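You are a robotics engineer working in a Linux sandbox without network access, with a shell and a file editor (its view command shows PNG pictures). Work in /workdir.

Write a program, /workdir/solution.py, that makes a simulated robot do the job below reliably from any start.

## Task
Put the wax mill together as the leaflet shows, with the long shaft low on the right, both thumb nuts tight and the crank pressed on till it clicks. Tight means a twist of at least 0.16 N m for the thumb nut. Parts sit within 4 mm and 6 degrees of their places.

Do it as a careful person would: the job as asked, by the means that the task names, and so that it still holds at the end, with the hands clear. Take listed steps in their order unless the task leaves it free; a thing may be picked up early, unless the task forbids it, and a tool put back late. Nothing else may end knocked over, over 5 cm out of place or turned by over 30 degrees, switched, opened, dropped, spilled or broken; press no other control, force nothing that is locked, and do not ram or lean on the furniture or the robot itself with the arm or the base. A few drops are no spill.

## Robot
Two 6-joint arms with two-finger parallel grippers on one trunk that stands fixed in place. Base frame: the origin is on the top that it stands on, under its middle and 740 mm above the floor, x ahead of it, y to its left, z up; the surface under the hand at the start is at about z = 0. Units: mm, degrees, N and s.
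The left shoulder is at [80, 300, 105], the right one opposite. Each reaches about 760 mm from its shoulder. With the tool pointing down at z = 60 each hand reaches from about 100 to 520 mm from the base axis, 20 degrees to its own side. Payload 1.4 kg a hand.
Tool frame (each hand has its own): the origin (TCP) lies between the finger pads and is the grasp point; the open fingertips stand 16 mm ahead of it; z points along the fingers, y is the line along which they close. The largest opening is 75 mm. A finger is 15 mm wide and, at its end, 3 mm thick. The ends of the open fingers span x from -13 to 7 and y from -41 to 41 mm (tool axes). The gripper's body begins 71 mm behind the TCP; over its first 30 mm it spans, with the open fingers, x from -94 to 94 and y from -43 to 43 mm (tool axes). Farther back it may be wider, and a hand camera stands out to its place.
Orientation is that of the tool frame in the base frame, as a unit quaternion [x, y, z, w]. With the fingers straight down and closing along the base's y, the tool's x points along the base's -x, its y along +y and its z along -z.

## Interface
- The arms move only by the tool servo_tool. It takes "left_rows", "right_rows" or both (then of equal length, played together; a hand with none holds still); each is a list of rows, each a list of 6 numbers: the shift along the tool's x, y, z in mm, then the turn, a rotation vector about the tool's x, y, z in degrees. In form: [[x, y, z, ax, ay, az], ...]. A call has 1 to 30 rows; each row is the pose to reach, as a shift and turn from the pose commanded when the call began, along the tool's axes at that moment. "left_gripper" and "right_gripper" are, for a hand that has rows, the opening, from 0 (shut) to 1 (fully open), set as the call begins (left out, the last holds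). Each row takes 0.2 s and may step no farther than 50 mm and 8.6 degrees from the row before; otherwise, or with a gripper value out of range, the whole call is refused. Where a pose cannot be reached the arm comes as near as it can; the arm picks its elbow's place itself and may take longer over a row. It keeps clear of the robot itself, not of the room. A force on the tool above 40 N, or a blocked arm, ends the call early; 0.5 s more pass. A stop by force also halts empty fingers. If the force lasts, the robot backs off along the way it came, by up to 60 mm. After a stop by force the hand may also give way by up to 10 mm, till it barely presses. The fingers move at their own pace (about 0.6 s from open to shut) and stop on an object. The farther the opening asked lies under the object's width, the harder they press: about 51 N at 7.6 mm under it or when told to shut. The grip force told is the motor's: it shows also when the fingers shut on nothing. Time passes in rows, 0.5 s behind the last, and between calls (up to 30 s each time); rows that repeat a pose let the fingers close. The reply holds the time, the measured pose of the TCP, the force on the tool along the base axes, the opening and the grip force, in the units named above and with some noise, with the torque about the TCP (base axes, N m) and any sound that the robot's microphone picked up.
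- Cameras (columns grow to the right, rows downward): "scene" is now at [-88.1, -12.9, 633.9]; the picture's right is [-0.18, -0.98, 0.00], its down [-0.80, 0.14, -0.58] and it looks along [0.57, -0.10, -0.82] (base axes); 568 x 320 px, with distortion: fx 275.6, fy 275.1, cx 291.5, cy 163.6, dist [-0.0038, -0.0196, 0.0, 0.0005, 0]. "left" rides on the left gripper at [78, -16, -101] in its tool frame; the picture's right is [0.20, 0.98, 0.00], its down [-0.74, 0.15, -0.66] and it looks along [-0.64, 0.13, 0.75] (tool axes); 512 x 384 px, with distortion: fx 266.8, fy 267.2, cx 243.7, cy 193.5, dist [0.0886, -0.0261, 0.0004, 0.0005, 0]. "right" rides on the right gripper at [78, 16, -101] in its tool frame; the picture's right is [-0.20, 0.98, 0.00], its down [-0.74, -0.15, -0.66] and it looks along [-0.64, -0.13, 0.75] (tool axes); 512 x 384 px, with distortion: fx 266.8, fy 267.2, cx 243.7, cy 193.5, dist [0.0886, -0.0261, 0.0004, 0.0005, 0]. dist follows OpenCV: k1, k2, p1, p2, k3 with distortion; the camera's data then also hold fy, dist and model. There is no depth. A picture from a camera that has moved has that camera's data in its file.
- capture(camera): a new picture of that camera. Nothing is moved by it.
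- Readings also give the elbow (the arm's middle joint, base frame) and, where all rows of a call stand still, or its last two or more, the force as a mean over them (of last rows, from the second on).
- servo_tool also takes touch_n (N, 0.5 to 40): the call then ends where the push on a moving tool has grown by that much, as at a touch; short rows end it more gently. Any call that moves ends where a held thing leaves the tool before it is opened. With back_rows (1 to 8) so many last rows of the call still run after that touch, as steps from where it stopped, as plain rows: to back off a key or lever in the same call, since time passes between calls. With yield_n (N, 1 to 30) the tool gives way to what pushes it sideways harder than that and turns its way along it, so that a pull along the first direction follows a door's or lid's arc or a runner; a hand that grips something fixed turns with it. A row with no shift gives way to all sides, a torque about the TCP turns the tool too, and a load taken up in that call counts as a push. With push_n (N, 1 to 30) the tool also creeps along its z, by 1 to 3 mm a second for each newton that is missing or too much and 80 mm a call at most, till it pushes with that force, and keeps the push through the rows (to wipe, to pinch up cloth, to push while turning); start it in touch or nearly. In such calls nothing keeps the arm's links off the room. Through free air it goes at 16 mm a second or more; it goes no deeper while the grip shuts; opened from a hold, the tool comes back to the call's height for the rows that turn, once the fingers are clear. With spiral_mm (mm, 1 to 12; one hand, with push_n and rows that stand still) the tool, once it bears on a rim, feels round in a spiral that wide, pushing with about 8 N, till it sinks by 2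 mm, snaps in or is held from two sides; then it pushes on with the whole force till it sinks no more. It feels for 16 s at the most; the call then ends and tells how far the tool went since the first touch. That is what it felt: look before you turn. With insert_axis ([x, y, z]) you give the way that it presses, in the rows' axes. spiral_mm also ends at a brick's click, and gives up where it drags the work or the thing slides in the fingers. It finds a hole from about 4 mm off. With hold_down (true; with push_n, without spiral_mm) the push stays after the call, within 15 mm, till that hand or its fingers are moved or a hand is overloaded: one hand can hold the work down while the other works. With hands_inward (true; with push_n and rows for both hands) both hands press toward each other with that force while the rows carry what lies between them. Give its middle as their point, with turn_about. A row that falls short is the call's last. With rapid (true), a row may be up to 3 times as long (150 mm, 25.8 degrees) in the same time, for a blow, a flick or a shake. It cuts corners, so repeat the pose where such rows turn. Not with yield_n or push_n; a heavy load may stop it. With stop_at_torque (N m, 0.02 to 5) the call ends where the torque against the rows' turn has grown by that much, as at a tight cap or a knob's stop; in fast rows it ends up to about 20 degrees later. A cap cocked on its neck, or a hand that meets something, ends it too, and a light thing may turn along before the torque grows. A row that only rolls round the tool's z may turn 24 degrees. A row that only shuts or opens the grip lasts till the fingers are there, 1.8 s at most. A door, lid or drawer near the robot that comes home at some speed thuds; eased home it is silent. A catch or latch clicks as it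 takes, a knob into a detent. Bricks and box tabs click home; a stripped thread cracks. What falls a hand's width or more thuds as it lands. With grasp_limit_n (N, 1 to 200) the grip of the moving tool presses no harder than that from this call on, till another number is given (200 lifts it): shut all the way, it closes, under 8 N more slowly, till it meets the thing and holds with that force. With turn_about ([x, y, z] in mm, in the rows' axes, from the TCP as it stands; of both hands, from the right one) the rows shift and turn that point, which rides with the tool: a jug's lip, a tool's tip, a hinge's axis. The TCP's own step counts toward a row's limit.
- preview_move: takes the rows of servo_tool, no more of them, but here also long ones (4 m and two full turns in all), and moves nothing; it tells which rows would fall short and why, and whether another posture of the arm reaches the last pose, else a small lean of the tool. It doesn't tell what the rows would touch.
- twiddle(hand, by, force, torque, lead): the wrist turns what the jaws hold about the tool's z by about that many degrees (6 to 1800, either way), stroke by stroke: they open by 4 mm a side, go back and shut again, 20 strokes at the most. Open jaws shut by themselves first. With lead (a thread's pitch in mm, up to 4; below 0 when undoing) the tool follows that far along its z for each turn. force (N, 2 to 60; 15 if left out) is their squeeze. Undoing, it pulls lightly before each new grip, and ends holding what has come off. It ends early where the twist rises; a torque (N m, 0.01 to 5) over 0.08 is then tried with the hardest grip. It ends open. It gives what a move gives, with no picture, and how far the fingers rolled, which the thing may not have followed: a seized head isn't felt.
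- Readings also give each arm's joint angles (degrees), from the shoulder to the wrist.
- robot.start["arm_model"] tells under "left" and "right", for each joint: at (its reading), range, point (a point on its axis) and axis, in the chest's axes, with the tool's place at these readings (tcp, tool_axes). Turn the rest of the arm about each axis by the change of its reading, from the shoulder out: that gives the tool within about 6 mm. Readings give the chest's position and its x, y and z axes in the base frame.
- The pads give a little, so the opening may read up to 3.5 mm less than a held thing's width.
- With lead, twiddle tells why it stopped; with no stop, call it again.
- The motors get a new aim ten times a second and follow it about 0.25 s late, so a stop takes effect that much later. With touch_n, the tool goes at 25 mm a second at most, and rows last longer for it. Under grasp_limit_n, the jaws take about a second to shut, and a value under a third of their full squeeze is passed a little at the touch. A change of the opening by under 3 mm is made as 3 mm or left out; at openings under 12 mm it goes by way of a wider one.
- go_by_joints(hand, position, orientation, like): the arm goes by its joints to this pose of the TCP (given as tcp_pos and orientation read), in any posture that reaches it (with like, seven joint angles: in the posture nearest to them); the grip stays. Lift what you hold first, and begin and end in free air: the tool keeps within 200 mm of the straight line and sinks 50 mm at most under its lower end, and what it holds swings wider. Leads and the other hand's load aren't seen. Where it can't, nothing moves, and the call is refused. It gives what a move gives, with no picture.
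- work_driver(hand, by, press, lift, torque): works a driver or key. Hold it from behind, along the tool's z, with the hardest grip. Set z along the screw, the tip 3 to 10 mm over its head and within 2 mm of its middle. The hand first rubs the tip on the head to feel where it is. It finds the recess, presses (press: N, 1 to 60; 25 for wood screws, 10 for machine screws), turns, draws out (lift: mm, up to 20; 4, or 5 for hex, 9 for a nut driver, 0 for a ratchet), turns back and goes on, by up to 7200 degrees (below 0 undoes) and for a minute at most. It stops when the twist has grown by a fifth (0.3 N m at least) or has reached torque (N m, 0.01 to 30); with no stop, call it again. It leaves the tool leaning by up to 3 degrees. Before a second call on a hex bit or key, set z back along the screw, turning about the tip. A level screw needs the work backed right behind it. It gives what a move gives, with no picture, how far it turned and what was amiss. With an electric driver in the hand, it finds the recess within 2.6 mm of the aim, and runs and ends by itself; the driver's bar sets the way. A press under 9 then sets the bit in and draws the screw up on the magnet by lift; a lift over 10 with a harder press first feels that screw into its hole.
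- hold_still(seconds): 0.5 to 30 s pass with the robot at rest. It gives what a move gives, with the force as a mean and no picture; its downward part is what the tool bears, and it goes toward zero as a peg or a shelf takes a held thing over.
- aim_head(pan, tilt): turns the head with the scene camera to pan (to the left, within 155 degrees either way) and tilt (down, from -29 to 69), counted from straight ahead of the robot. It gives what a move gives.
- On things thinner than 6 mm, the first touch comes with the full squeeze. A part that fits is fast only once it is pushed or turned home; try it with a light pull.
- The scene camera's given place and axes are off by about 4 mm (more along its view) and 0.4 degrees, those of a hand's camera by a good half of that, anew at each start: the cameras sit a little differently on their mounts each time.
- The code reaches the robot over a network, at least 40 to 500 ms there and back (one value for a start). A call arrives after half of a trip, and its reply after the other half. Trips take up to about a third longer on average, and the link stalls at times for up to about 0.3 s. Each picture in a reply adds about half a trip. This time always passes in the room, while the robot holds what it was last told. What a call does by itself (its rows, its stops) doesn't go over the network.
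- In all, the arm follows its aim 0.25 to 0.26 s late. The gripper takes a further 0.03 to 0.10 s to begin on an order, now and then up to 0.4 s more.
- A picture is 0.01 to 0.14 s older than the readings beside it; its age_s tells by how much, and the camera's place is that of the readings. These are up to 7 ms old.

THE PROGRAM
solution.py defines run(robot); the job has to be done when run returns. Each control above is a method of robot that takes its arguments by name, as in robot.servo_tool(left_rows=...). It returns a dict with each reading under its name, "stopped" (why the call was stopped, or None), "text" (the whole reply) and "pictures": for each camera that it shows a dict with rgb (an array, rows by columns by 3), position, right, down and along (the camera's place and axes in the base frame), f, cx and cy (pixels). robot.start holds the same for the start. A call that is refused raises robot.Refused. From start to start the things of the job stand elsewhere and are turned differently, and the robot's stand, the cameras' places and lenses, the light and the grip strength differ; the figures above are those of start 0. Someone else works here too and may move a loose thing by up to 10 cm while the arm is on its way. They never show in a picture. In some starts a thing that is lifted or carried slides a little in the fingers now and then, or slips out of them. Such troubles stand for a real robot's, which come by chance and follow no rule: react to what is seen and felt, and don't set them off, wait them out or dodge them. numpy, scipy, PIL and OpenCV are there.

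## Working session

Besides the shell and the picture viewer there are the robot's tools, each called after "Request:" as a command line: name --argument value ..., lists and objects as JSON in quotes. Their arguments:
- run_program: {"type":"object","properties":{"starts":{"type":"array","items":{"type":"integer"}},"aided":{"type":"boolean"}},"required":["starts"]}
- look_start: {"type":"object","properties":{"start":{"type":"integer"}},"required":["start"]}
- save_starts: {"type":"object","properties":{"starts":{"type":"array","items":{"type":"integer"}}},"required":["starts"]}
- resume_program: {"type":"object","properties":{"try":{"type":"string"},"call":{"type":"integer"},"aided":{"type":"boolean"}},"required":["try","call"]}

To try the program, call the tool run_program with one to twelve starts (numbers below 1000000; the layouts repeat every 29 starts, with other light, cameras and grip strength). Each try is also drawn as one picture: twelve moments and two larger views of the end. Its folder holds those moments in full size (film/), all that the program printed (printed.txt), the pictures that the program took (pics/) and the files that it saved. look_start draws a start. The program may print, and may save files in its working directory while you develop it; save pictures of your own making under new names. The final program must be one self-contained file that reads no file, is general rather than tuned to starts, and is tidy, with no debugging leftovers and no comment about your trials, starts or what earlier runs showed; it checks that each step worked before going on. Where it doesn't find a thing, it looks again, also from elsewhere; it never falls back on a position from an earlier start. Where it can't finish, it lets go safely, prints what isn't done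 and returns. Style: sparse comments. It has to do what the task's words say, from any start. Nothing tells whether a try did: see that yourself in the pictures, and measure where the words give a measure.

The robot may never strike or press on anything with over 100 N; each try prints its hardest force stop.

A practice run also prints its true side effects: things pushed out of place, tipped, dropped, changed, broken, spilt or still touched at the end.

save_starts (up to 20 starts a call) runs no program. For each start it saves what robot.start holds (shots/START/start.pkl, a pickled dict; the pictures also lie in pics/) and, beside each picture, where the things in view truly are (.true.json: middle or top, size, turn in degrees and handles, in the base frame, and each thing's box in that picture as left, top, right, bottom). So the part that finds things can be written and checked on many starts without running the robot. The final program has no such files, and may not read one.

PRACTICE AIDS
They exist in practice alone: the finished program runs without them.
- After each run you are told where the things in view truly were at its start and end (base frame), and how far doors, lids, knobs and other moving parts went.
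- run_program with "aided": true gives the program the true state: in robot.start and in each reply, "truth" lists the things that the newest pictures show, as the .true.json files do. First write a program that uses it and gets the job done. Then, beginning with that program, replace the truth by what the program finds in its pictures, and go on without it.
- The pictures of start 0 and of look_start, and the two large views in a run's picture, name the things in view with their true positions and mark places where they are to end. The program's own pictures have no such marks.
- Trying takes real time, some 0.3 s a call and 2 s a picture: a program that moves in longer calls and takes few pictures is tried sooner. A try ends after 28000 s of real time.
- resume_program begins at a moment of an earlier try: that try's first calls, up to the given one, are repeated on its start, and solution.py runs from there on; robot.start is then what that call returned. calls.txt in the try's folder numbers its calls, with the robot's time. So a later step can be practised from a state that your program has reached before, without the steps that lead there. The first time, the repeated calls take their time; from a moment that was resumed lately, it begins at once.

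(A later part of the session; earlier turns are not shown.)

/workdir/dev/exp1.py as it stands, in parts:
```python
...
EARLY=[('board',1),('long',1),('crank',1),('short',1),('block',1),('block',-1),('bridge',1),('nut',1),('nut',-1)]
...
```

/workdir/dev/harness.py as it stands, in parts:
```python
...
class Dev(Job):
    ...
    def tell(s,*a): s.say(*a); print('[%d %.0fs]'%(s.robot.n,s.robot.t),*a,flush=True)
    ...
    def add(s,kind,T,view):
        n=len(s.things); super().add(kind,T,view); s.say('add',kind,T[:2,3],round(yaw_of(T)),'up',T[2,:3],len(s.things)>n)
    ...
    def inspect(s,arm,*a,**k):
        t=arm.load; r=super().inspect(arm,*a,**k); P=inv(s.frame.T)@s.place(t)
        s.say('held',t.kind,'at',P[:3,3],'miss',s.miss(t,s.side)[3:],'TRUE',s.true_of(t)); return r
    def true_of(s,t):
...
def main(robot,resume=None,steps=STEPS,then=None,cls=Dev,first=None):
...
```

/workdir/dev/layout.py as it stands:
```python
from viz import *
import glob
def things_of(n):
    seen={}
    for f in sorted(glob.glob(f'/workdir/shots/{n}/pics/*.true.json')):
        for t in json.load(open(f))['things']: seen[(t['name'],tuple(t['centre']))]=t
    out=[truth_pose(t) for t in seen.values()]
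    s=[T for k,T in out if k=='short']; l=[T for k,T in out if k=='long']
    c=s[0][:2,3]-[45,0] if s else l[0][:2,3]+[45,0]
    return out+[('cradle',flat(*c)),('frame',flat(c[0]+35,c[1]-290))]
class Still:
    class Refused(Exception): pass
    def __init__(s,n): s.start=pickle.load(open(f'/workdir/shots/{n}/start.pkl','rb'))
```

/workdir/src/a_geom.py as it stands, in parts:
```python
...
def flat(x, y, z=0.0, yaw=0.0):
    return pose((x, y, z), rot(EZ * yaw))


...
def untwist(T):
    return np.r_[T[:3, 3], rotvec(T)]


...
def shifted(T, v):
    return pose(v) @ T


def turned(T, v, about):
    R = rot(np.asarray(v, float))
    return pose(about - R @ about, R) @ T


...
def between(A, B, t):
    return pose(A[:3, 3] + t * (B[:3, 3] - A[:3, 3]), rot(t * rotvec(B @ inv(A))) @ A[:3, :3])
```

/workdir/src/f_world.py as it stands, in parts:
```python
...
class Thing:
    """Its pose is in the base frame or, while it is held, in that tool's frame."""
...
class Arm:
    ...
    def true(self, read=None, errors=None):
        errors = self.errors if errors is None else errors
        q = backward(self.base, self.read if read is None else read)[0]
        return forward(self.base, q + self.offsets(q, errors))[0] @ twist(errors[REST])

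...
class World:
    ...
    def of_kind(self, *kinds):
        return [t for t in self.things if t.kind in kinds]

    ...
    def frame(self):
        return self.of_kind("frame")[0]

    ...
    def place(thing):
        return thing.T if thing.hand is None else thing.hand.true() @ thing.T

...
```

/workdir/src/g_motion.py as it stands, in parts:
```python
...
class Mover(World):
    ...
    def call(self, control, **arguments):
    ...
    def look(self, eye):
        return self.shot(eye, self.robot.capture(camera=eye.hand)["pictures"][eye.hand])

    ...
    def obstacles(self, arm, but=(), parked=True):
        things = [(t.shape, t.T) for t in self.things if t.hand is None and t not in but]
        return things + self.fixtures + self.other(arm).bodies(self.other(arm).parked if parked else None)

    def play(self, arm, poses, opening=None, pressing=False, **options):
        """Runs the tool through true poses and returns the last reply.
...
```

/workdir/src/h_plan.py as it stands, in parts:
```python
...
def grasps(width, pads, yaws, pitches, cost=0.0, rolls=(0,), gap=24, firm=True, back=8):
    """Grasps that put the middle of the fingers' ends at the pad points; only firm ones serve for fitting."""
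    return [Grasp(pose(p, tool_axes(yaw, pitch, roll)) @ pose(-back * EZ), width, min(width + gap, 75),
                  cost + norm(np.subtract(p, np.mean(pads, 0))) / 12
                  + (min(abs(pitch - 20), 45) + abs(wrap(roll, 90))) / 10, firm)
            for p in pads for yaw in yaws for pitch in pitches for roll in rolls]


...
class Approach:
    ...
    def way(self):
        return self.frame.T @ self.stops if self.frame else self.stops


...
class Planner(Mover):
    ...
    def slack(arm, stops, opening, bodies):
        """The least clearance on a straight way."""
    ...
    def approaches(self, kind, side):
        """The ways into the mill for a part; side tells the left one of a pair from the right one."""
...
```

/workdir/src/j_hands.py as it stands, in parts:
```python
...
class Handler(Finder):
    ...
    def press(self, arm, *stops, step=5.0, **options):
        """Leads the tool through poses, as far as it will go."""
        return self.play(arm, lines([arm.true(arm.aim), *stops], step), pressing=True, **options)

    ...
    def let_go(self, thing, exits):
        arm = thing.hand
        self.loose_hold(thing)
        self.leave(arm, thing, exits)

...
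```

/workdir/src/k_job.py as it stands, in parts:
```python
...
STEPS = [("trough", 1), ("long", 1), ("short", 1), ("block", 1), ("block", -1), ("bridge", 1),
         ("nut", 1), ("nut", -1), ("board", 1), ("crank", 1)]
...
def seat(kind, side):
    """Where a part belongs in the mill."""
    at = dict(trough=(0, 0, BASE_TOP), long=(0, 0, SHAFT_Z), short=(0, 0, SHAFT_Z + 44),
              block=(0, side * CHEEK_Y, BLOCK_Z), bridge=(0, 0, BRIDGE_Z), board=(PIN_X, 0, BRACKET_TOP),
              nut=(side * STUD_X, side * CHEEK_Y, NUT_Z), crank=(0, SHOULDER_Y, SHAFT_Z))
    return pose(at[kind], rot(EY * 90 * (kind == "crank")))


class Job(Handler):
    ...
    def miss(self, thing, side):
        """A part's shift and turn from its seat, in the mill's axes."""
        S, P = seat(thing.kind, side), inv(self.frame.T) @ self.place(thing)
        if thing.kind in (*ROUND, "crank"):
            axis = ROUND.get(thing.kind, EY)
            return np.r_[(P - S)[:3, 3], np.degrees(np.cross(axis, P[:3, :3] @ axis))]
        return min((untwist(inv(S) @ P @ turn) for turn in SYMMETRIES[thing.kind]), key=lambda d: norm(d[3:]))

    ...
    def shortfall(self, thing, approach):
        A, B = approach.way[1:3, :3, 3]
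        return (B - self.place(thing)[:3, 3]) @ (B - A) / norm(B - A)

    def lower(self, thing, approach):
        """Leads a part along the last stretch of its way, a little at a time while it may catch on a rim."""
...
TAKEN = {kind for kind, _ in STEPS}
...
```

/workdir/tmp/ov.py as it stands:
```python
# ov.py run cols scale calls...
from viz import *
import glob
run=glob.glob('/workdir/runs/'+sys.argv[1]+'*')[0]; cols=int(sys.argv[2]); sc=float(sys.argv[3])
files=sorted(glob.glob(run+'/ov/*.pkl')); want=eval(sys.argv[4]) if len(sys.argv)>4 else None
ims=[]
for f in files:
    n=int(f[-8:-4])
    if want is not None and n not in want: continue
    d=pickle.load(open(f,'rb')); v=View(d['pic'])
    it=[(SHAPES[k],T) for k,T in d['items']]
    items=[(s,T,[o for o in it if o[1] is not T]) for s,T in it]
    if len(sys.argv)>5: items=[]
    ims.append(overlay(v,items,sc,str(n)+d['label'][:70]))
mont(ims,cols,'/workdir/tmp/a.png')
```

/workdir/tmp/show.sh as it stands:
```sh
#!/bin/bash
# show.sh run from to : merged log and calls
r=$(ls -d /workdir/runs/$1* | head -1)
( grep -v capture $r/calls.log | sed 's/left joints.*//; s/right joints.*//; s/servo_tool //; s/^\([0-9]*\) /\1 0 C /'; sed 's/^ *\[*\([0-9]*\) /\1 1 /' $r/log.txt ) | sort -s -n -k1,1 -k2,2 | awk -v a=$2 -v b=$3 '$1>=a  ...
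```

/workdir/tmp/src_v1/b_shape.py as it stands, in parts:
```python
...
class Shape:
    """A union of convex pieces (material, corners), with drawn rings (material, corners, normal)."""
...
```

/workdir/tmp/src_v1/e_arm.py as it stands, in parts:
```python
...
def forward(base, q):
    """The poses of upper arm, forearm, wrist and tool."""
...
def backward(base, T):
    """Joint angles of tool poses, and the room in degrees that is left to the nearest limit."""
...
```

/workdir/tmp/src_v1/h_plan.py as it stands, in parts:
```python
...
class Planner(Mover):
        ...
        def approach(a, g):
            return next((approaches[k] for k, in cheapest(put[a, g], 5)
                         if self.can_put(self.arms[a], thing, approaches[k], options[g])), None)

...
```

```bash
cd /workdir; cat > tmp/t10.py <<'E'
from layout import *
from k_job import *
from harness import STEPS
import h_plan
def world(n):
    W=Planner(Still(n))
    for k,T in things_of(n): W.lay(Thing(k,T),T,1,1)
    for a in W.arms: a.read=forward(a.base,a.parked)[0]
    F=W.frame.T
    for t in list(W.things):
        if t.kind in TAKEN and t.kind!='crank': W.things.remove(t)
    for k,s in STEPS[:-1]:
        t=Thing(k,None); W.lay(t,F@seat(k,s),1,1); t.fitted=True
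    return W
if __name__=='__main__':
  seen=set()
  for n in range(20):
    W=world(n); key=tuple(W.frame.T[:2,3].round(-1))
    if key in seen: continue
    seen.add(key); arm=W.arms[1]; t=W.of_kind('crank')[0]; A=W.approaches('crank',1); print(n,key)
    for p in (25,30,35,40,45):
      for y,z in ((-6,3),):
        g=grasps(26,[(0,y,z)],[90],[p],back=8)[0]
        T=flat(300,-300,13)
        own=[W.slack(arm,[flat(300,-300,13,-90)@g.T],o,b) for o,b in ((50,[]),(40,[(Shape(t.shape.pieces[1:]),flat(300,-300,13,-90))]),(26,[(Shape(t.shape.pieces[1:]),flat(300,-300,13,-90))]))]
        s=''
        for a in A[::1]:
            tools=a.way@g.T; room=backward(arm.base,tools)[1].min(); sp=round(np.degrees(np.arctan2(-a.way[0][2,0],a.way[0][0,0])))
            if room>4 and -70<sp<70: s+=' %d:%d/%.1f'%(sp,room,W.slack(arm,tools,26,W.obstacles(arm,[t])))
        print(' p',p,np.round(own,1),s)
E
./py tmp/t10.py
```

```text
0 (np.float64(350.0), np.float64(-50.0))
 p 25 [2.  1.5 1.5]  -60:9/-2.4 -50:19/-3.2 -40:28/-3.7 -30:38/-3.7 -20:45/-3.3 -10:35/-3.7 0:23/-3.7 10:12/-3.7
 p 30 [1.3 1.3 1.3]  -60:8/-2.4 -50:17/-1.9 -40:27/-1.3 -30:37/-1.5 -20:42/-1.8 -10:35/-1.8 0:24/-1.5 10:13/-1.9
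 p 35 [3.3 1.4 1.4]  -60:7/-0.4 -50:17/0.0 -40:26/-0.8 -30:36/-2.0 -20:39/-1.9 -10:36/-1.2 0:25/-1.9 10:14/-1.6
 p 40 [3.3 0.7 0.7]  -60:7/0.8 -50:16/2.0 -40:26/0.0 -30:35/-1.6 -20:35/-1.2 -10:35/-1.2 0:25/-2.0 10:14/-0.8
 p 45 [3.3 0.  0. ]  -60:7/2.4 -50:16/3.2 -40:25/2.4 -30:32/0.4 -20:32/0.0 -10:31/0.4 0:25/0.0 10:14/0.4
1 (np.float64(350.0), np.float64(0.0))
 p 25 [1.7 1.5 1.5]  -60:13/-2.4 -50:22/-3.2 -40:32/-3.7 -30:41/-3.7 -20:50/-3.3 -10:39/-3.7 0:27/-3.7 10:16/-3.7 20:4/-3.3
 p 30 [1.3 1.3 1.3]  -60:11/-2.4 -50:20/-1.9 -40:30/-1.3 -30:39/-1.5 -20:49/-1.8 -10:41/-1.8 0:29/-1.5 10:18/-1.9 20:6/-1.4
 p 35 [3.3 1.4 1.4]  -60:9/-0.4 -50:18/0.0 -40:28/-0.8 -30:37/-2.0 -20:47/-1.9 -10:43/-1.2 0:31/-1.9 10:20/-1.6 20:8/-1.2
 p 40 [3.3 0.7 0.7]  -60:8/0.8 -50:17/2.0 -40:26/0.0 -30:35/-1.6 -20:44/-1.2 -10:40/-1.2 0:33/-2.0 10:21/-0.8 20:10/0.8
 p 45 [3.3 0.  0. ]  -60:7/2.4 -50:16/3.2 -40:25/2.4 -30:34/0.4 -20:37/0.0 -10:34/0.4 0:32/0.0 10:23/0.4 20:12/2.4
2 (np.float64(350.0), np.float64(50.0))
 p 25 [1.7 1.5 1.5]  -60:20/-2.4 -50:28/-3.2 -40:37/-3.7 -30:46/-3.7 -20:52/-3.3 -10:41/-3.7 0:30/-3.7 10:18/-3.7 20:6/-3.3
 p 30 [1. 1. 1.]  -60:17/-2.4 -50:25/-1.9 -40:34/-1.3 -30:43/-1.5 -20:53/-1.8 -10:44/-1.8 0:33/-1.5 10:22/-1.9 20:10/-1.4
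 p 35 [3.3 1.4 1.4]  -60:15/-0.4 -50:23/0.0 -40:31/-0.8 -30:40/-2.0 -20:50/-1.9 -10:48/-1.2 0:37/-1.9 10:25/-1.6 20:13/-1.2
 p 40 [3.3 0.7 0.7]  -60:13/0.8 -50:21/2.0 -40:29/0.0 -30:38/-1.6 -20:47/-1.2 -10:44/-1.2 0:40/-2.0 10:28/-0.8 20:16/0.8 30:4/0.0
 p 45 [3.3 0.  0. ]  -60:11/2.4 -50:19/3.2 -40:27/2.4 -30:36/0.4 -20:43/0.0 -10:39/0.4 0:34/0.0 10:31/0.4 20:20/2.4 30:8/1.9
6 (np.float64(300.0), np.float64(-100.0))
 p 25 [1.7 1.5 1.5]  -60:5/-2.4 -50:14/-3.2 -40:21/-3.7 -30:29/-3.7 -20:35/-3.3 -10:28/-3.7 0:19/-3.7 10:10/-3.7
 p 30 [1.3 1.3 1.3]  -60:4/-2.4 -50:13/-1.9 -40:21/-1.3 -30:30/-1.5 -20:30/-1.8 -10:27/-1.8 0:18/-1.5 10:9/-1.9
 p 35 [3.3 1.4 1.4]  -50:12/0.0 -40:21/-0.8 -30:24/-2.0 -20:24/-1.9 -10:25/-1.2 0:17/-1.9 10:9/-1.6
 p 40 [3.3 0.7 0.7]  -50:12/2.0 -40:17/0.0 -30:17/-1.6 -20:18/-1.2 -10:19/-1.2 0:16/-2.0 10:7/-0.8
 p 45 [3.3 0.  0. ]  -50:7/3.2 -40:8/2.4 -30:10/0.4 -20:12/0.0 -10:13/0.4 0:14/0.0 10:6/0.4
11 (np.float64(300.0), np.float64(100.0))
 p 25 [2.  1.5 1.5]  -60:25/-2.4 -50:32/-3.2 -40:40/-3.7 -30:47/-3.7 -20:53/-3.3 -10:44/-3.7 0:35/-3.7 10:25/-3.7 20:15/-3.3 30:4/-3.7
 p 30 [1.3 1.3 1.3]  -60:21/-2.4 -50:28/-1.9 -40:36/-1.3 -30:43/-1.5 -20:51/-1.8 -10:49/-1.8 0:40/-1.5 10:30/-1.9 20:20/-1.4 30:9/-1.2
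 p 35 [3.3 1.4 1.4]  -60:17/-0.4 -50:25/0.0 -40:32/-0.8 -30:40/-2.0 -20:47/-1.9 -10:53/-1.2 0:44/-1.9 10:35/-1.6 20:25/-1.2 30:14/-1.2
 p 40 [3.3 0.7 0.7]  -60:14/0.8 -50:21/2.0 -40:29/0.0 -30:36/-1.6 -20:44/-1.2 -10:51/-1.2 0:44/-2.0 10:38/-0.8 20:30/0.8 30:19/0.0 40:7/0.4
 p 45 [3.3 0.  0. ]  -60:11/2.4 -50:18/3.2 -40:25/2.4 -30:33/0.4 -20:40/0.0 -10:47/0.4 0:40/0.0 10:34/0.4 20:28/2.4 30:23/1.9 40:13/2.4
14 (np.float64(350.0), np.float64(100.0))
 p 25 [2.  1.5 1.5]  -60:28/-2.4 -50:36/-3.2 -40:44/-3.7 -30:53/-3.7 -20:53/-3.3 -10:42/-3.7 0:31/-3.7 10:19/-3.7 20:6/-3.3
 p 30 [1.3 1.3 1.3]  -60:25/-2.4 -50:33/-1.9 -40:41/-1.3 -30:50/-1.5 -20:58/-1.8 -10:47/-1.8 0:36/-1.5 10:24/-1.9 20:12/-1.4
 p 35 [3.3 1.4 1.4]  -60:22/-0.4 -50:29/0.0 -40:37/-0.8 -30:46/-2.0 -20:55/-1.9 -10:51/-1.2 0:40/-1.9 10:29/-1.6 20:17/-1.2 30:4/-1.2
 p 40 [3.3 0.7 0.7]  -60:19/0.8 -50:27/2.0 -40:34/0.0 -30:43/-1.6 -20:51/-1.2 -10:48/-1.2 0:42/-2.0 10:34/-0.8 20:22/0.8 30:10/0.0
 p 45 [3.3 0.  0. ]  -60:17/2.4 -50:24/3.2 -40:32/2.4 -30:40/0.4 -20:48/0.0 -10:43/0.4 0:38/0.0 10:32/0.4 20:27/2.4 30:15/1.9
```

```bash
cd /workdir; cat > dev/exp2.py <<'E'
from harness import *
from exp1 import EARLY
class Exp(Dev):
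    def slip_on(s,thing,approach):
        arm=thing.hand; s.clicks=0
        s.lower(thing,approach); s.inspect(arm,True); s.tell('on, short %.1f'%s.shortfall(thing,approach),arm.force)
        way=s.frame.T[:3,1]
        for k in range(16):
            now=s.place(thing); want=s.frame.T@approach.stops[2]; hub=now[:3,3]
            turn=np.degrees(np.cross(now[:3,1],want[:3,1])); off=want[:3,3]-hub; off-=way*(off@way)
            aim=shifted(turned(arm.true(arm.aim),.8*turn,hub),.5*off+4*way)
            r=s.play(arm,[aim,aim,aim],pressing=True)
            s.inspect(arm,True); m=s.miss(thing,1)
            s.tell(k,'miss',m,'F',arm.force,'M',np.round(arm.torque,2).tolist(),'o',arm.opening,'over',untwist(inv(arm.read)@arm.aim))
            if s.clicks or r['stopped']: break
        s.press(arm,arm.true(between(arm.read,arm.aim,.1))); s.inspect(arm,True); s.tell('relaxed',s.miss(thing,1),arm.force)
        thing.placed=True; s.let_go(thing,approach.exits)
        s.call('hold_still',seconds=2); s.look(arm); s.look(s.head); s.tell(s.true_of(thing))
        raise TimeoutError
def go(robot):
    main(robot,resume='/workdir/runs/015_start13/ck_2.pkl',steps=EARLY,cls=Exp)
E
cat > solution.py <<'E'
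import sys; sys.path[:0]=['/workdir/dev']
from exp2 import go
def run(robot): go(robot)
E
sed -n 97,101p runs/015_start13/calls.txt | cut -c1-150
```

```text
97 175.7 s servo_tool
98 178.1 s servo_tool
99 178.3 s capture
100 182.8 s servo_tool
101 186.7 s servo_tool
```

Request:
resume_program --try "015_start13" --call 99 --aided true

```text
start 13: the program ran to its end; ended at 247 s after 62 calls; force stops 0; side effects: none; picture: runs/016_start13/film.png
truly, at the start (base frame, mm): copper trough middle [497.0, 206.0, 23.0], turned 162.0 degrees; long shaft roller middle [268.0, 225.0, 30.0], turned 90.0 degrees; short shaft roller middle [358.0, 240.0, 30.0], turned -90.0 degrees; bearing block middle [148.0, -49.0, 15.0], turned 159.0 degrees; bearing block middle [145.0, -138.0, 15.0], turned 35.0 degrees; bridge plate middle [474.0, -270.0, 14.0], turned 74.0 degrees; feed board middle [587.0, -43.0, 6.0], turned -30.0 degrees; thumb nut middle [147.0, -492.0, 9.0], turned 149.0 degrees; mill crank middle [197.0, -222.0, 13.0], turned -6.0 degrees; leaflet middle [667.0, -353.0, 133.0], turned -91.0 degrees
truly, at the end (base frame, mm): copper trough middle [497.0, 206.0, 23.0], turned 162.0 degrees; long shaft roller middle [348.0, -64.0, 90.0], turned -180.0 degrees; bearing block middle [148.0, -49.0, 15.0], turned 159.0 degrees; bearing block middle [145.0, -138.0, 15.0], turned 35.0 degrees; bridge plate middle [474.0, -270.0, 14.0], turned 74.0 degrees; feed board middle [281.0, -50.0, 108.0], turned -90.0 degrees; thumb nut middle [289.0, -514.0, 9.0], turned 23.0 degrees; thumb nut middle [147.0, -492.0, 9.0], turned 149.0 degrees; mill crank middle [350.0, -181.0, 61.0], turned 0.0 degrees; leaflet middle [667.0, -353.0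, 133.0], turned -91.0 degrees
1.9  1.2]
[127 211s] 2 miss [-0.  -0.3 -1.6 -0.6  0.   0.5] F [-1.6 -8.  -0.6] M [0.23, 0.0, 0.42] o 24.4 over [-10.3  -0.5   2.9   0.1  -2.8   1.7]
[129 213s] 3 miss [ 0.2 -0.1 -1.6 -0.6  0.   0.3] F [ 1.6 -7.7  1.2] M [0.2, 0.1, 0.48] o 24.4 over [-13.4  -0.6   3.4   0.1  -4.    1.9]
[131 215s] 4 miss [-0.4 -0.5 -1.2 -0.5  0.   0.3] F [ 1.7 -8.7 -0.6] M [0.21, 0.02, 0.41] o 24.4 over [-16.8  -0.9   4.2   0.2  -4.6   2.2]
[133 217s] 5 miss [-0.2 -0.5 -1.3 -0.6  0.   0.1] F [  1.3 -10.1   0.4] M [0.19, 0.03, 0.61] o 24.7 over [-20.1  -1.4   4.8   0.1  -5.5   2.2]
[135 219s] 6 miss [-0.3 -0.5 -1.  -0.6  0.   0.1] F [  0.  -11.5   0.4] M [0.16, 0.0, 0.64] o 24.7 over [-23.3  -1.6   5.3   0.1  -6.6   2.3]
[137 220s] 7 miss [ 0.  -0.2 -1.1 -0.5  0.   0.3] F [ -1.7 -11.6  -1.2] M [0.14, -0.09, 0.67] o 24.7 over [-26.3  -1.7   5.5   0.3  -7.5   2.5]
[139 222s] 8 miss [-0.   0.2 -1.2 -0.4  0.   0.3] F [  4.1 -12.5   2.1] M [0.15, 0.18, 0.69] o 24.7 over [-29.5  -1.9   6.    0.1  -8.4   2.8]
[141 224s] 9 miss [-0.1  0.3 -1.5 -0.5  0.   0.3] F [  1.1 -15.    2.5] M [0.16, 0.15, 0.76] o 24.7 over [-32.4  -2.3   5.9   0.   -9.3   3. ]
  ! 142 heard: snap
[143 226s] 10 miss [-0.   0.7 -0.8 -0.2  0.   0.1] F [  3.2 -15.9   3.9] M [0.48, 0.24, 0.92] o 24.7 over [-35.3  -2.2   6.3   0.  -10.    3.1]
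[145 228s] 11 miss [-0.7  0.2  0.  -0.4  0.   0.2] F [ -0.4 -20.5   0.5] M [0.76, -0.06, 1.03] o 24.7 over [-38.6  -2.8   6.9   0.3 -10.6   3.1]
[147 230s] 12 miss [-0.2  0.6  0.3 -0.2  0.   0.3] F [  5.  -22.9   6.9] M [1.37, 0.63, 1.31] o 24.7 over [-41.2  -2.9   8.1   0.1 -10.9   3.4]
[149 232s] 13 miss [-0.1  0.5  1.  -0.5  0.   0.3] F [  0.3 -26.1   7.8] M [1.75, 0.4, 1.47] o 24.7 over [-44.2  -2.9   9.3   0.  -11.7   3.7]
[151 234s] 14 miss [ 0.1  0.6  1.  -0.6  0.   0.4] F [  6.6 -30.6  13.1] M [2.43, 1.07, 1.71] o 24.7 over [-46.6  -3.   10.5   0.  -12.2   4.2]
[153 235s] 15 miss [ 0.   0.5  1.  -0.6  0.   0.4] F [  5.  -31.7  15.7] M [2.37, 1.21, 1.86] o 24.7 over [-49.9  -3.   11.4   0.1 -12.8   4.6]
[155 239s] relaxed [ 0.3  0.3  1.8 -1.1  0.   0.4] [  6.  -11.2   8.3]
[161 246s] [   2. -131.   61.] yaw 0.0 tilt 90 err [24.1  0.3 38.2]
Traceback (most recent call last):
  File "/workdir/src/k_job.py", line 283, in persist
    step(*arguments)
    ~~~~^^^^^^^^^^^^
  File "/workdir/src/k_job.py", line 255, in fit
    begin(thing, approach)
    ~~~~~^^^^^^^^^^^^^^^^^
  File "/workdir/dev/exp2.py", line 19, in slip_on
    raise TimeoutError
TimeoutError
[161 246s] end
```

```bash
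cd /workdir; tmp/show.sh 016_start13 116 162 " [lrs] [a-z]* sh\|held crank\|] [0-9]* miss" | cut -c1-170
```

```text
117  C 202.0 right_rows=1 | [408.7, -203.2, 116.6] F[-1.4, -0.4, 0.4] M[0.0, 0.0, -0.05] o24.4 g52
118  202s] CHECKPOINT at_crank1
119  C 203.9 right_rows=3 | [407.3, -193.8, 116.0] F[0.3, -0.5, -0.1] M[0.0, 0.02, 0.03] o24.4 g52
120  C 205.4 right_rows=4 | [407.6, -182.5, 116.7] F[-2.6, -2.4, -2.7] M[0.05, -0.07, 0.08] o24.4 g52
121  205s] on, short 1.2 [-2.6 -2.4 -2.7]
122  C 207.2 right_rows=3 | [407.3, -181.8, 116.4] F[1.6, -3.7, 0.3] M[0.21, 0.06, 0.26] o24.4 g52
124  C 209.1 right_rows=3 | [407.2, -180.6, 116.1] F[2.8, -4.6, 1.3] M[0.23, 0.21, 0.38] o24.4 g51
126  C 211.0 right_rows=3 | [407.1, -179.6, 116.4] F[-1.6, -8.0, -0.6] M[0.23, 0.0, 0.42] o24.4 g52
128  C 213.0 right_rows=3 | [407.0, -179.2, 116.7] F[1.6, -7.7, 1.2] M[0.2, 0.1, 0.48] o24.4 g52
130  C 214.9 right_rows=3 | [406.7, -179.0, 117.0] F[1.7, -8.7, -0.6] M[0.21, 0.02, 0.41] o24.4 g52
132  C 216.7 right_rows=3 | [406.5, -178.6, 117.1] F[1.3, -10.1, 0.4] M[0.19, 0.03, 0.61] o24.7 g52
134  C 218.6 right_rows=3 | [406.5, -178.0, 117.4] F[0.0, -11.5, 0.4] M[0.16, 0.0, 0.64] o24.7 g52
136  C 220.5 right_rows=3 | [406.8, -177.2, 117.4] F[-1.7, -11.6, -1.2] M[0.14, -0.09, 0.67] o24.7 g52
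138  C 222.4 right_rows=3 | [406.6, -176.7, 117.7] F[4.1, -12.5, 2.1] M[0.15, 0.18, 0.69] o24.7 g52
140  C 224.3 right_rows=3 | [406.4, -175.8, 117.7] F[1.1, -15.0, 2.5] M[0.16, 0.15, 0.76] o24.7 g52
142  C 226.1 right_rows=3 | [406.5, -175.1, 118.3] F[3.2, -15.9, 3.9] M[0.48, 0.24, 0.92] o24.7 g52 heard: snap
144  C 227.9 right_rows=3 | [406.0, -174.6, 118.7] F[-0.4, -20.5, 0.5] M[0.76, -0.06, 1.03] o24.7 g52
146  C 229.9 right_rows=3 | [406.1, -173.6, 119.2] F[5.0, -22.9, 6.9] M[1.37, 0.63, 1.31] o24.7 g52
148  C 231.7 right_rows=3 | [406.0, -173.0, 120.1] F[0.3, -26.1, 7.8] M[1.75, 0.4, 1.47] o24.7 g52
150  C 233.6 right_rows=3 | [406.0, -172.0, 120.4] F[6.6, -30.6, 13.1] M[2.43, 1.07, 1.71] o24.7 g52
152  C 235.4 right_rows=3 | [406.0, -171.8, 120.4] F[5.0, -31.7, 15.7] M[2.37, 1.21, 1.86] o24.7 g52
154  C 238.8 right_rows=10 | [405.8, -175.9, 122.6] F[6.0, -11.2, 8.3] M[1.18, 1.02, 0.58] o24.7 g52
155  239s] relaxed [ 0.3 0.3 1.8 -1.1 0. 0.4] [ 6. -11.2 8.3]
156  C 240.4 right_rows=2 | [406.0, -176.9, 123.0] F[3.3, -6.0, 1.4] M[0.47, 0.5, 0.25] o24.7 g52
157  C 241.6 right_rows=1 right_gripper=0.45 | [408.0, -177.0, 124.4] F[3.0, -4.3, 3.3] M[0.5, 0.25, 0.16] o34.6 g0
158  C 243.1 right_rows=4 | [394.6, -182.9, 169.2] F[-0.8, 0.7, -2.3] M[-0.03, -0.03, -0.05] o34.6 g0
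159  C 245.8 hold_still seconds=2
161  246s] [ 2. -131. 61.] yaw 0.0 tilt 90 err [24.1 0.3 38.2]
161  246s] end
```

View /workdir/runs/016_start13/film.png

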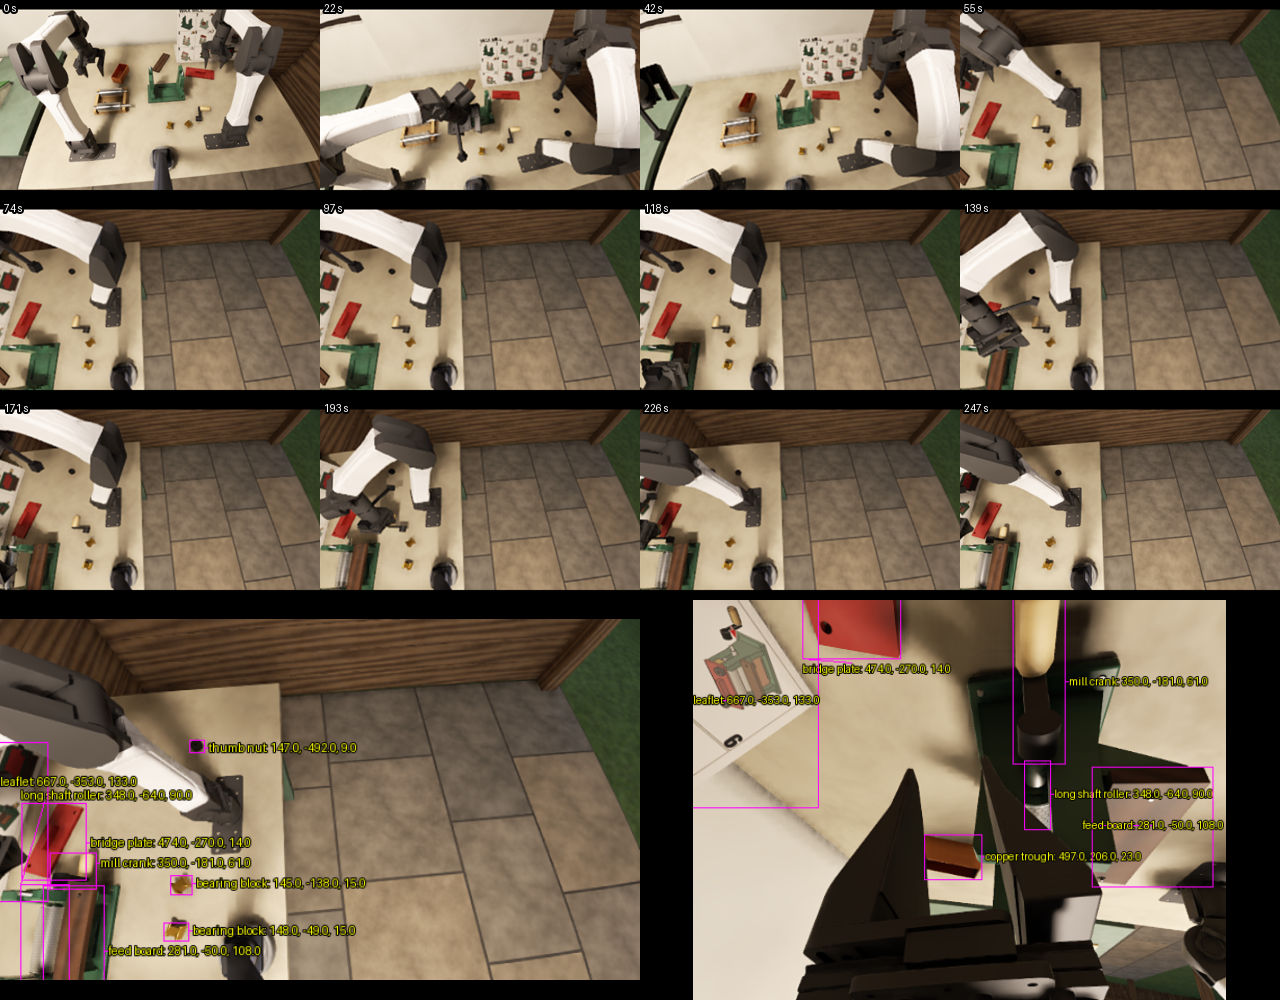

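```bash
cd /workdir; for r in 0 2 7 11 18; do echo == $r; grep "STEP\|TROUBLE\|GAVE" runs/015_start$r/log.txt | sed "s/\['fit', /[/" | cut -c1-130 | awk '/STEP/{printf "%s %s%s ",$1,$4,$5; next}{print}' ; echo; done
```

```text
== 0
[17 ('trough',1) [42 ('long',1) [67 ('short',1) [96 ('block',1) [122 ('block',-1) [145 ('bridge',1) [168 ('nut',1) [182 269s] TROUBLE the nut is no longer held as it was ['bring', 'align', 'inspect', 'inspect']
[203 298s] TROUBLE the nut is no longer held as it was ['bring', 'align', 'inspect', 'inspect']
[229 352s] TROUBLE the nut is no longer held as it was ['pick', 'close_on', 'inspect', 'inspect']
[230 354s] TROUBLE the nut slipped out of the fingers ['travel', 'run_free', 'play', 'call']
[275 448s] TROUBLE the nut is no longer held as it was ['bring', 'align', 'inspect', 'inspect']
[350 636s] TROUBLE the nut was not found ['choose']
[377 694s] TROUBLE the nut was not found ['choose']
[420 802s] TROUBLE the left arm was stopped: out of reach ['leave', 'withdraw', 'straight', 'run_free']
[420 802s] GAVE UP ('nut', 1)

== 2
[24 ('trough',1) [50 ('long',1) [77 ('short',1) [105 ('block',1) [127 ('block',-1) [178 260s] TROUBLE the block could not be lined up ['set_in', 'insert', 'insert', 'align']
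[215 ('bridge',1) [242 ('nut',1) [394 ('nut',-1) [405 716s] TROUBLE the nut is no longer held as it was ['bring', 'align', 'inspect', 'inspect']

== 7
[17 ('long',1) [47 ('short',1) [74 ('block',1) [114 ('block',-1) [139 ('bridge',1) [167 ('nut',1) [282 ('nut',-1) [287 539s] TROUBLE the nut is not where it was ['fetch', 'pick', 'stays', 'confirm']
[309 581s] TROUBLE the nut is no longer held as it was ['bring', 'align', 'inspect', 'inspect']
[370 719s] TROUBLE the nut was not found ['choose']

== 11
[17 ('trough',1) [44 ('long',1) [71 ('short',1) [97 ('block',1) [140 ('block',-1) [177 ('bridge',1) [237 411s] TROUBLE the bridge does not sit in its place ['bed']
[269 ('nut',1) [420 ('nut',-1) [423 853s] TROUBLE the left arm was stopped: out of reach ['fetch', 'pick', 'straight', 'run_free']
[427 858s] TROUBLE the left arm was stopped: out of reach ['fetch', 'pick', 'straight', 'run_free']
[434 874s] TROUBLE the left arm was stopped: out of reach ['fetch', 'pick', 'straight', 'run_free']
[438 879s] TROUBLE the left arm was stopped: out of reach ['fetch', 'pick', 'straight', 'run_free']
[442 884s] TROUBLE the left arm was stopped: out of reach ['fetch', 'pick', 'straight', 'run_free']
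[449 900s] TROUBLE the left arm was stopped: out of reach ['fetch', 'pick', 'straight', 'run_free']
[453 905s] TROUBLE the left arm was stopped: out of reach ['fetch', 'pick', 'straight', 'run_free']
[457 910s] TROUBLE the left arm was stopped: out of reach ['fetch', 'pick', 'straight', 'run_free']
[457 910s] GAVE UP ('nut', -1)

== 18
[17 ('trough',1) [41 72s] TROUBLE the left arm was stopped: stopped in row 2 (left hand): the force on the tool passed its limit at 63 N (the readi
[75 ('long',1) [102 ('short',1) [131 ('block',1) [155 ('block',-1) [179 ('bridge',1) [210 ('nut',1) [214 279s] TROUBLE the left arm was stopped: out of reach ['fetch', 'pick', 'straight', 'run_free']
[218 283s] TROUBLE the left arm was stopped: out of reach ['fetch', 'pick', 'straight', 'run_free']
[225 298s] TROUBLE the left arm was stopped: out of reach ['fetch', 'pick', 'straight', 'run_free']
[229 301s] TROUBLE the left arm was stopped: out of reach ['fetch', 'pick', 'straight', 'run_free']
[233 305s] TROUBLE the left arm was stopped: out of reach ['fetch', 'pick', 'straight', 'run_free']
[240 320s] TROUBLE the left arm was stopped: out of reach ['fetch', 'pick', 'straight', 'run_free']
[244 324s] TROUBLE the left arm was stopped: out of reach ['fetch', 'pick', 'straight', 'run_free']
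[248 328s] TROUBLE the left arm was stopped: out of reach ['fetch', 'pick', 'straight', 'run_free']
[248 328s] GAVE UP ('nut', 1)
```

```bash
cd /workdir; tmp/show.sh 015_start0 168 204 " [lrs] [fb][a-z]* sh" | cut -c1-165; ./py tmp/ov.py 015_start0 4 0.75 "[176,178,180,182,199,201,203,229]"
```

```text
168  248s] check bridge True [ 0.2 -0.7 -0.1 0.1 0.3 0.3] TRUE [ 1. -1. 186.] yaw 90.0 tilt 1 err [-0.1 0.4 -0.2]
168  248s] miss bridge [ 0.2 -0.7 -0.1 0.1 0.3 0.3]
168  248s] CHECKPOINT 6
168  248s] STEP ('nut', 1)
168  248s] plan nut right w 30 pad [ 0. 0. 14.5] z [0.71, 0.0, -0.71] final c0.0
169  C 252.4 right_rows=15 right_gripper=0.72 | [305.2, -443.6, 50.0] F[1.0, -0.6, 1.0] M[0.03, 0.06, 0.0] o53.7 g0
170  r nut sh0.58 len222 d[ 4.6 2.4 0.1 0.2 -0. 1.7] sd[1. 0.6 0.4 0.3 0.3 5.8]
171  C 254.6 right_rows=4 | [338.8, -455.5, 12.3] F[-2.3, 2.2, 0.8] M[0.06, 0.03, 0.02] o53.7 g0
172  r nut sh0.53 len273 d[ 1. -0.6 -0.1 -0. 0.2 1.1] sd[0.6 0.5 0.2 0.3 0.3 5.5]
173  C 256.1 right_rows=1 | [340.5, -458.6, 11.3] F[-1.0, 1.3, -0.3] M[0.01, 0.02, -0.04] o53.7 g0
174  C 257.9 right_rows=1 grasp_limit_n=200 right_gripper=0.0 | [341.9, -459.2, 12.6] F[0.7, 0.3, 0.5] M[-0.01, 0.0, 0.02] o28.6 g50
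175  C 259.0 right_rows=2 | [340.3, -459.1, 40.1] F[-0.3, 0.4, -2.0] M[-0.02, -0.03, -0.02] o28.6 g51
176  r nut sh0.57 len259 d[ 0.8 -0.1 -0.5 -0.3 -0. 0. ] sd[0.8 0.2 0.2 0.5 0.4 1. ]
176  259s] held nut at [ -4.5 -415.1 26.3] miss [-0. 0.3 0. ] TRUE [ -6. -416. 36.] yaw -66.0 tilt 0 err [ 5.7 0.9 -0.9]
176  259s] plan nut right w 30 pad [ 0.8 0.1 16.1] z [0.71, 0.0, -0.7] final c0.0
177  C 265.3 right_rows=21 | [373.3, 7.0, 228.1] F[-3.8, -3.0, -3.8] M[0.01, 0.01, -0.01] o28.6 g50
178  r nut sh0.37 len258 d[ 0.4 -0. -0. 0.1 -0.3 0. ] sd[0.7 0.2 0.2 0.4 0.4 1. ]
178  265s] held nut at [ 22.1 70.5 210.5] miss [ 0.1 -0.7 0. ] TRUE [ 20. 71. 220.] yaw 61.0 tilt 1 err [ 1.9 -0.1 -1.1]
179  C 267.2 right_rows=1 | [376.8, 7.7, 224.9] F[6.5, 4.3, 4.6] M[-0.09, 0.02, 0.0] o28.6 g51
180  r nut sh0.32 len259 d[ 0.2 -0.1 -0.1 -0. 0.1 0. ] sd[0.6 0.2 0.2 0.4 0.5 1.1]
180  267s] held nut at [ 24.6 71. 207.5] miss [-0.3 0. 0. ] TRUE [ 22. 73. 215.] yaw 62.0 tilt 1 err [ 2.5 -1.6 0.9]
181  C 269.0 right_rows=2 | [376.4, 8.5, 208.0] F[-4.8, -2.2, -4.0] M[0.03, 0.0, -0.02] o28.6 g51
182  269s] TROUBLE the nut is no longer held as it was ['bring', 'align', 'inspect', 'inspect']
183  C 270.9 right_rows=2 | [375.1, 7.5, 225.1] F[-4.5, -3.9, -5.5] M[0.05, 0.03, 0.0] o28.6 g51
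183  271s] plan nut right w 30 pad [ 0.4 0.1 16.3] z [0.71, 0.0, -0.7] hop [200. 70.]
184  C 274.9 right_rows=14 | [200.5, 51.6, 43.1] F[1.4, 1.2, -0.7] M[-0.03, 0.02, 0.03] o28.6 g51
185  r nut sh0.61 len257 d[ 0.1 0. -0. 0. 0.1 0. ] sd[0.6 0.2 0.1 0.3 0.4 1.1]
185  275s] held nut at [-153.5 116.6 26.2] miss [-1. 0.2 0. ] TRUE [-155. 117. 35.] yaw 22.0 tilt 1 err [ 0.4 -1.9 0.1]
186  C 277.8 right_rows=7 touch_n=20 | [199.7, 54.1, 15.8] F[0.0, 1.0, 3.4] M[-0.05, 0.02, -0.03] o28.6 g51
187  C 278.8 right_rows=1 | [200.2, 54.3, 15.9] F[-0.5, 0.7, 0.0] M[-0.02, 0.0, -0.01] o28.6 g51
188  C 280.0 right_rows=1 right_gripper=0.51 | [200.2, 54.3, 15.9] F[0.2, -0.1, -0.4] M[-0.01, 0.04, 0.02] o38.4 g0
189  C 281.5 right_rows=4 | [182.7, 24.0, 50.7] F[1.5, 2.1, 0.1] M[0.05, 0.01, 0.03] o38.4 g0
189  282s] plan nut right w 30 pad [ 0. 0. 14.5] z [0.71, 0.0, -0.71] final c0.0
190  C 282.9 right_rows=2 right_gripper=0.72 | [188.8, 19.6, 48.5] F[-1.4, -0.2, -0.8] M[0.02, 0.0, -0.06] o53.6 g0
191  r nut sh0.63 len229 d[ 0.7 1.1 0.4 0.1 0.1 -0.7] sd[1. 0.2 0.4 0.2 0.3 4.6]
192  C 285.5 right_rows=4 | [198.8, 52.8, 15.0] F[-0.8, -2.1, 0.8] M[-0.02, 0.0, 0.03] o53.6 g0
193  r nut sh0.52 len280 d[-0.7 0.7 0.3 0.1 0. -0.3] sd[0.8 0.2 0.2 0.2 0.2 4.2]
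194  C 287.9 right_rows=1 | [199.6, 55.1, 13.9] F[-0.6, 0.0, 1.1] M[-0.01, -0.02, -0.02] o53.6 g0
195  C 289.1 right_rows=1 grasp_limit_n=200 right_gripper=0.0 | [199.9, 55.8, 14.1] F[0.1, 0.7, 1.8] M[-0.02, 0.02, -0.03] o28.2 g51
196  C 290.2 right_rows=2 | [199.2, 54.6, 41.4] F[0.4, -0.3, -2.9] M[0.0, 0.03, -0.01] o28.2 g51
197  r nut sh0.65 len245 d[-0.1 0. -0.1 0.3 -0.1 -0. ] sd[0.9 0.2 0.2 0.5 0.4 1. ]
197  290s] held nut at [-156.3 118.6 26.2] miss [-0.2 0.2 0. ] TRUE [-157. 119. 35.] yaw 22.0 tilt 0 err [-0.4 -2. 0.2]
197  290s] plan nut right w 30 pad [ 1.2 0. 14.9] z [0.71, -0.0, -0.71] final c0.0
198  C 294.6 right_rows=13 | [373.7, 5.3, 229.2] F[1.8, 0.5, 1.4] M[-0.03, 0.02, -0.05] o28.1 g51
199  r nut sh0.41 len257 d[ 0. -0.1 0. 0. -0.3 -0. ] sd[0.7 0.2 0.2 0.4 0.4 1. ]
199  295s] held nut at [ 22. 68.1 214. ] miss [ 0.8 -0. 0. ] TRUE [ 21. 68. 222.] yaw 52.0 tilt 0 err [1.1 0.4 0.4]
200  C 296.3 right_rows=1 | [375.7, 8.8, 223.5] F[-6.5, -3.9, -5.8] M[0.05, -0.01, -0.03] o28.1 g51
201  r nut sh0.35 len253 d[ 0.1 -0. -0. 0. -0. 0. ] sd[0.6 0.2 0.2 0.4 0.4 1.1]
201  296s] held nut at [ 24.3 71.3 208.2] miss [ 0.2 0.1 -0. ] TRUE [ 23. 71. 216.] yaw 53.0 tilt 1 err [1.3 0.7 0.6]
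202  C 298.2 right_rows=2 | [376.0, 9.4, 205.5] F[3.7, 1.7, 2.2] M[0.04, 0.0, 0.03] o28.1 g51
203  298s] TROUBLE the nut is no longer held as it was ['bring', 'align', 'inspect', 'inspect']
204  C 300.0 right_rows=2 | [374.1, 8.5, 222.9] F[-3.6, -1.4, -4.1] M[-0.01, 0.01, -0.04] o28.1 g51
204  300s] plan nut right w 30 pad [ 1.2 0.1 14.9] z [0.7, -0.0, -0.71] hop [200. 70.]
```

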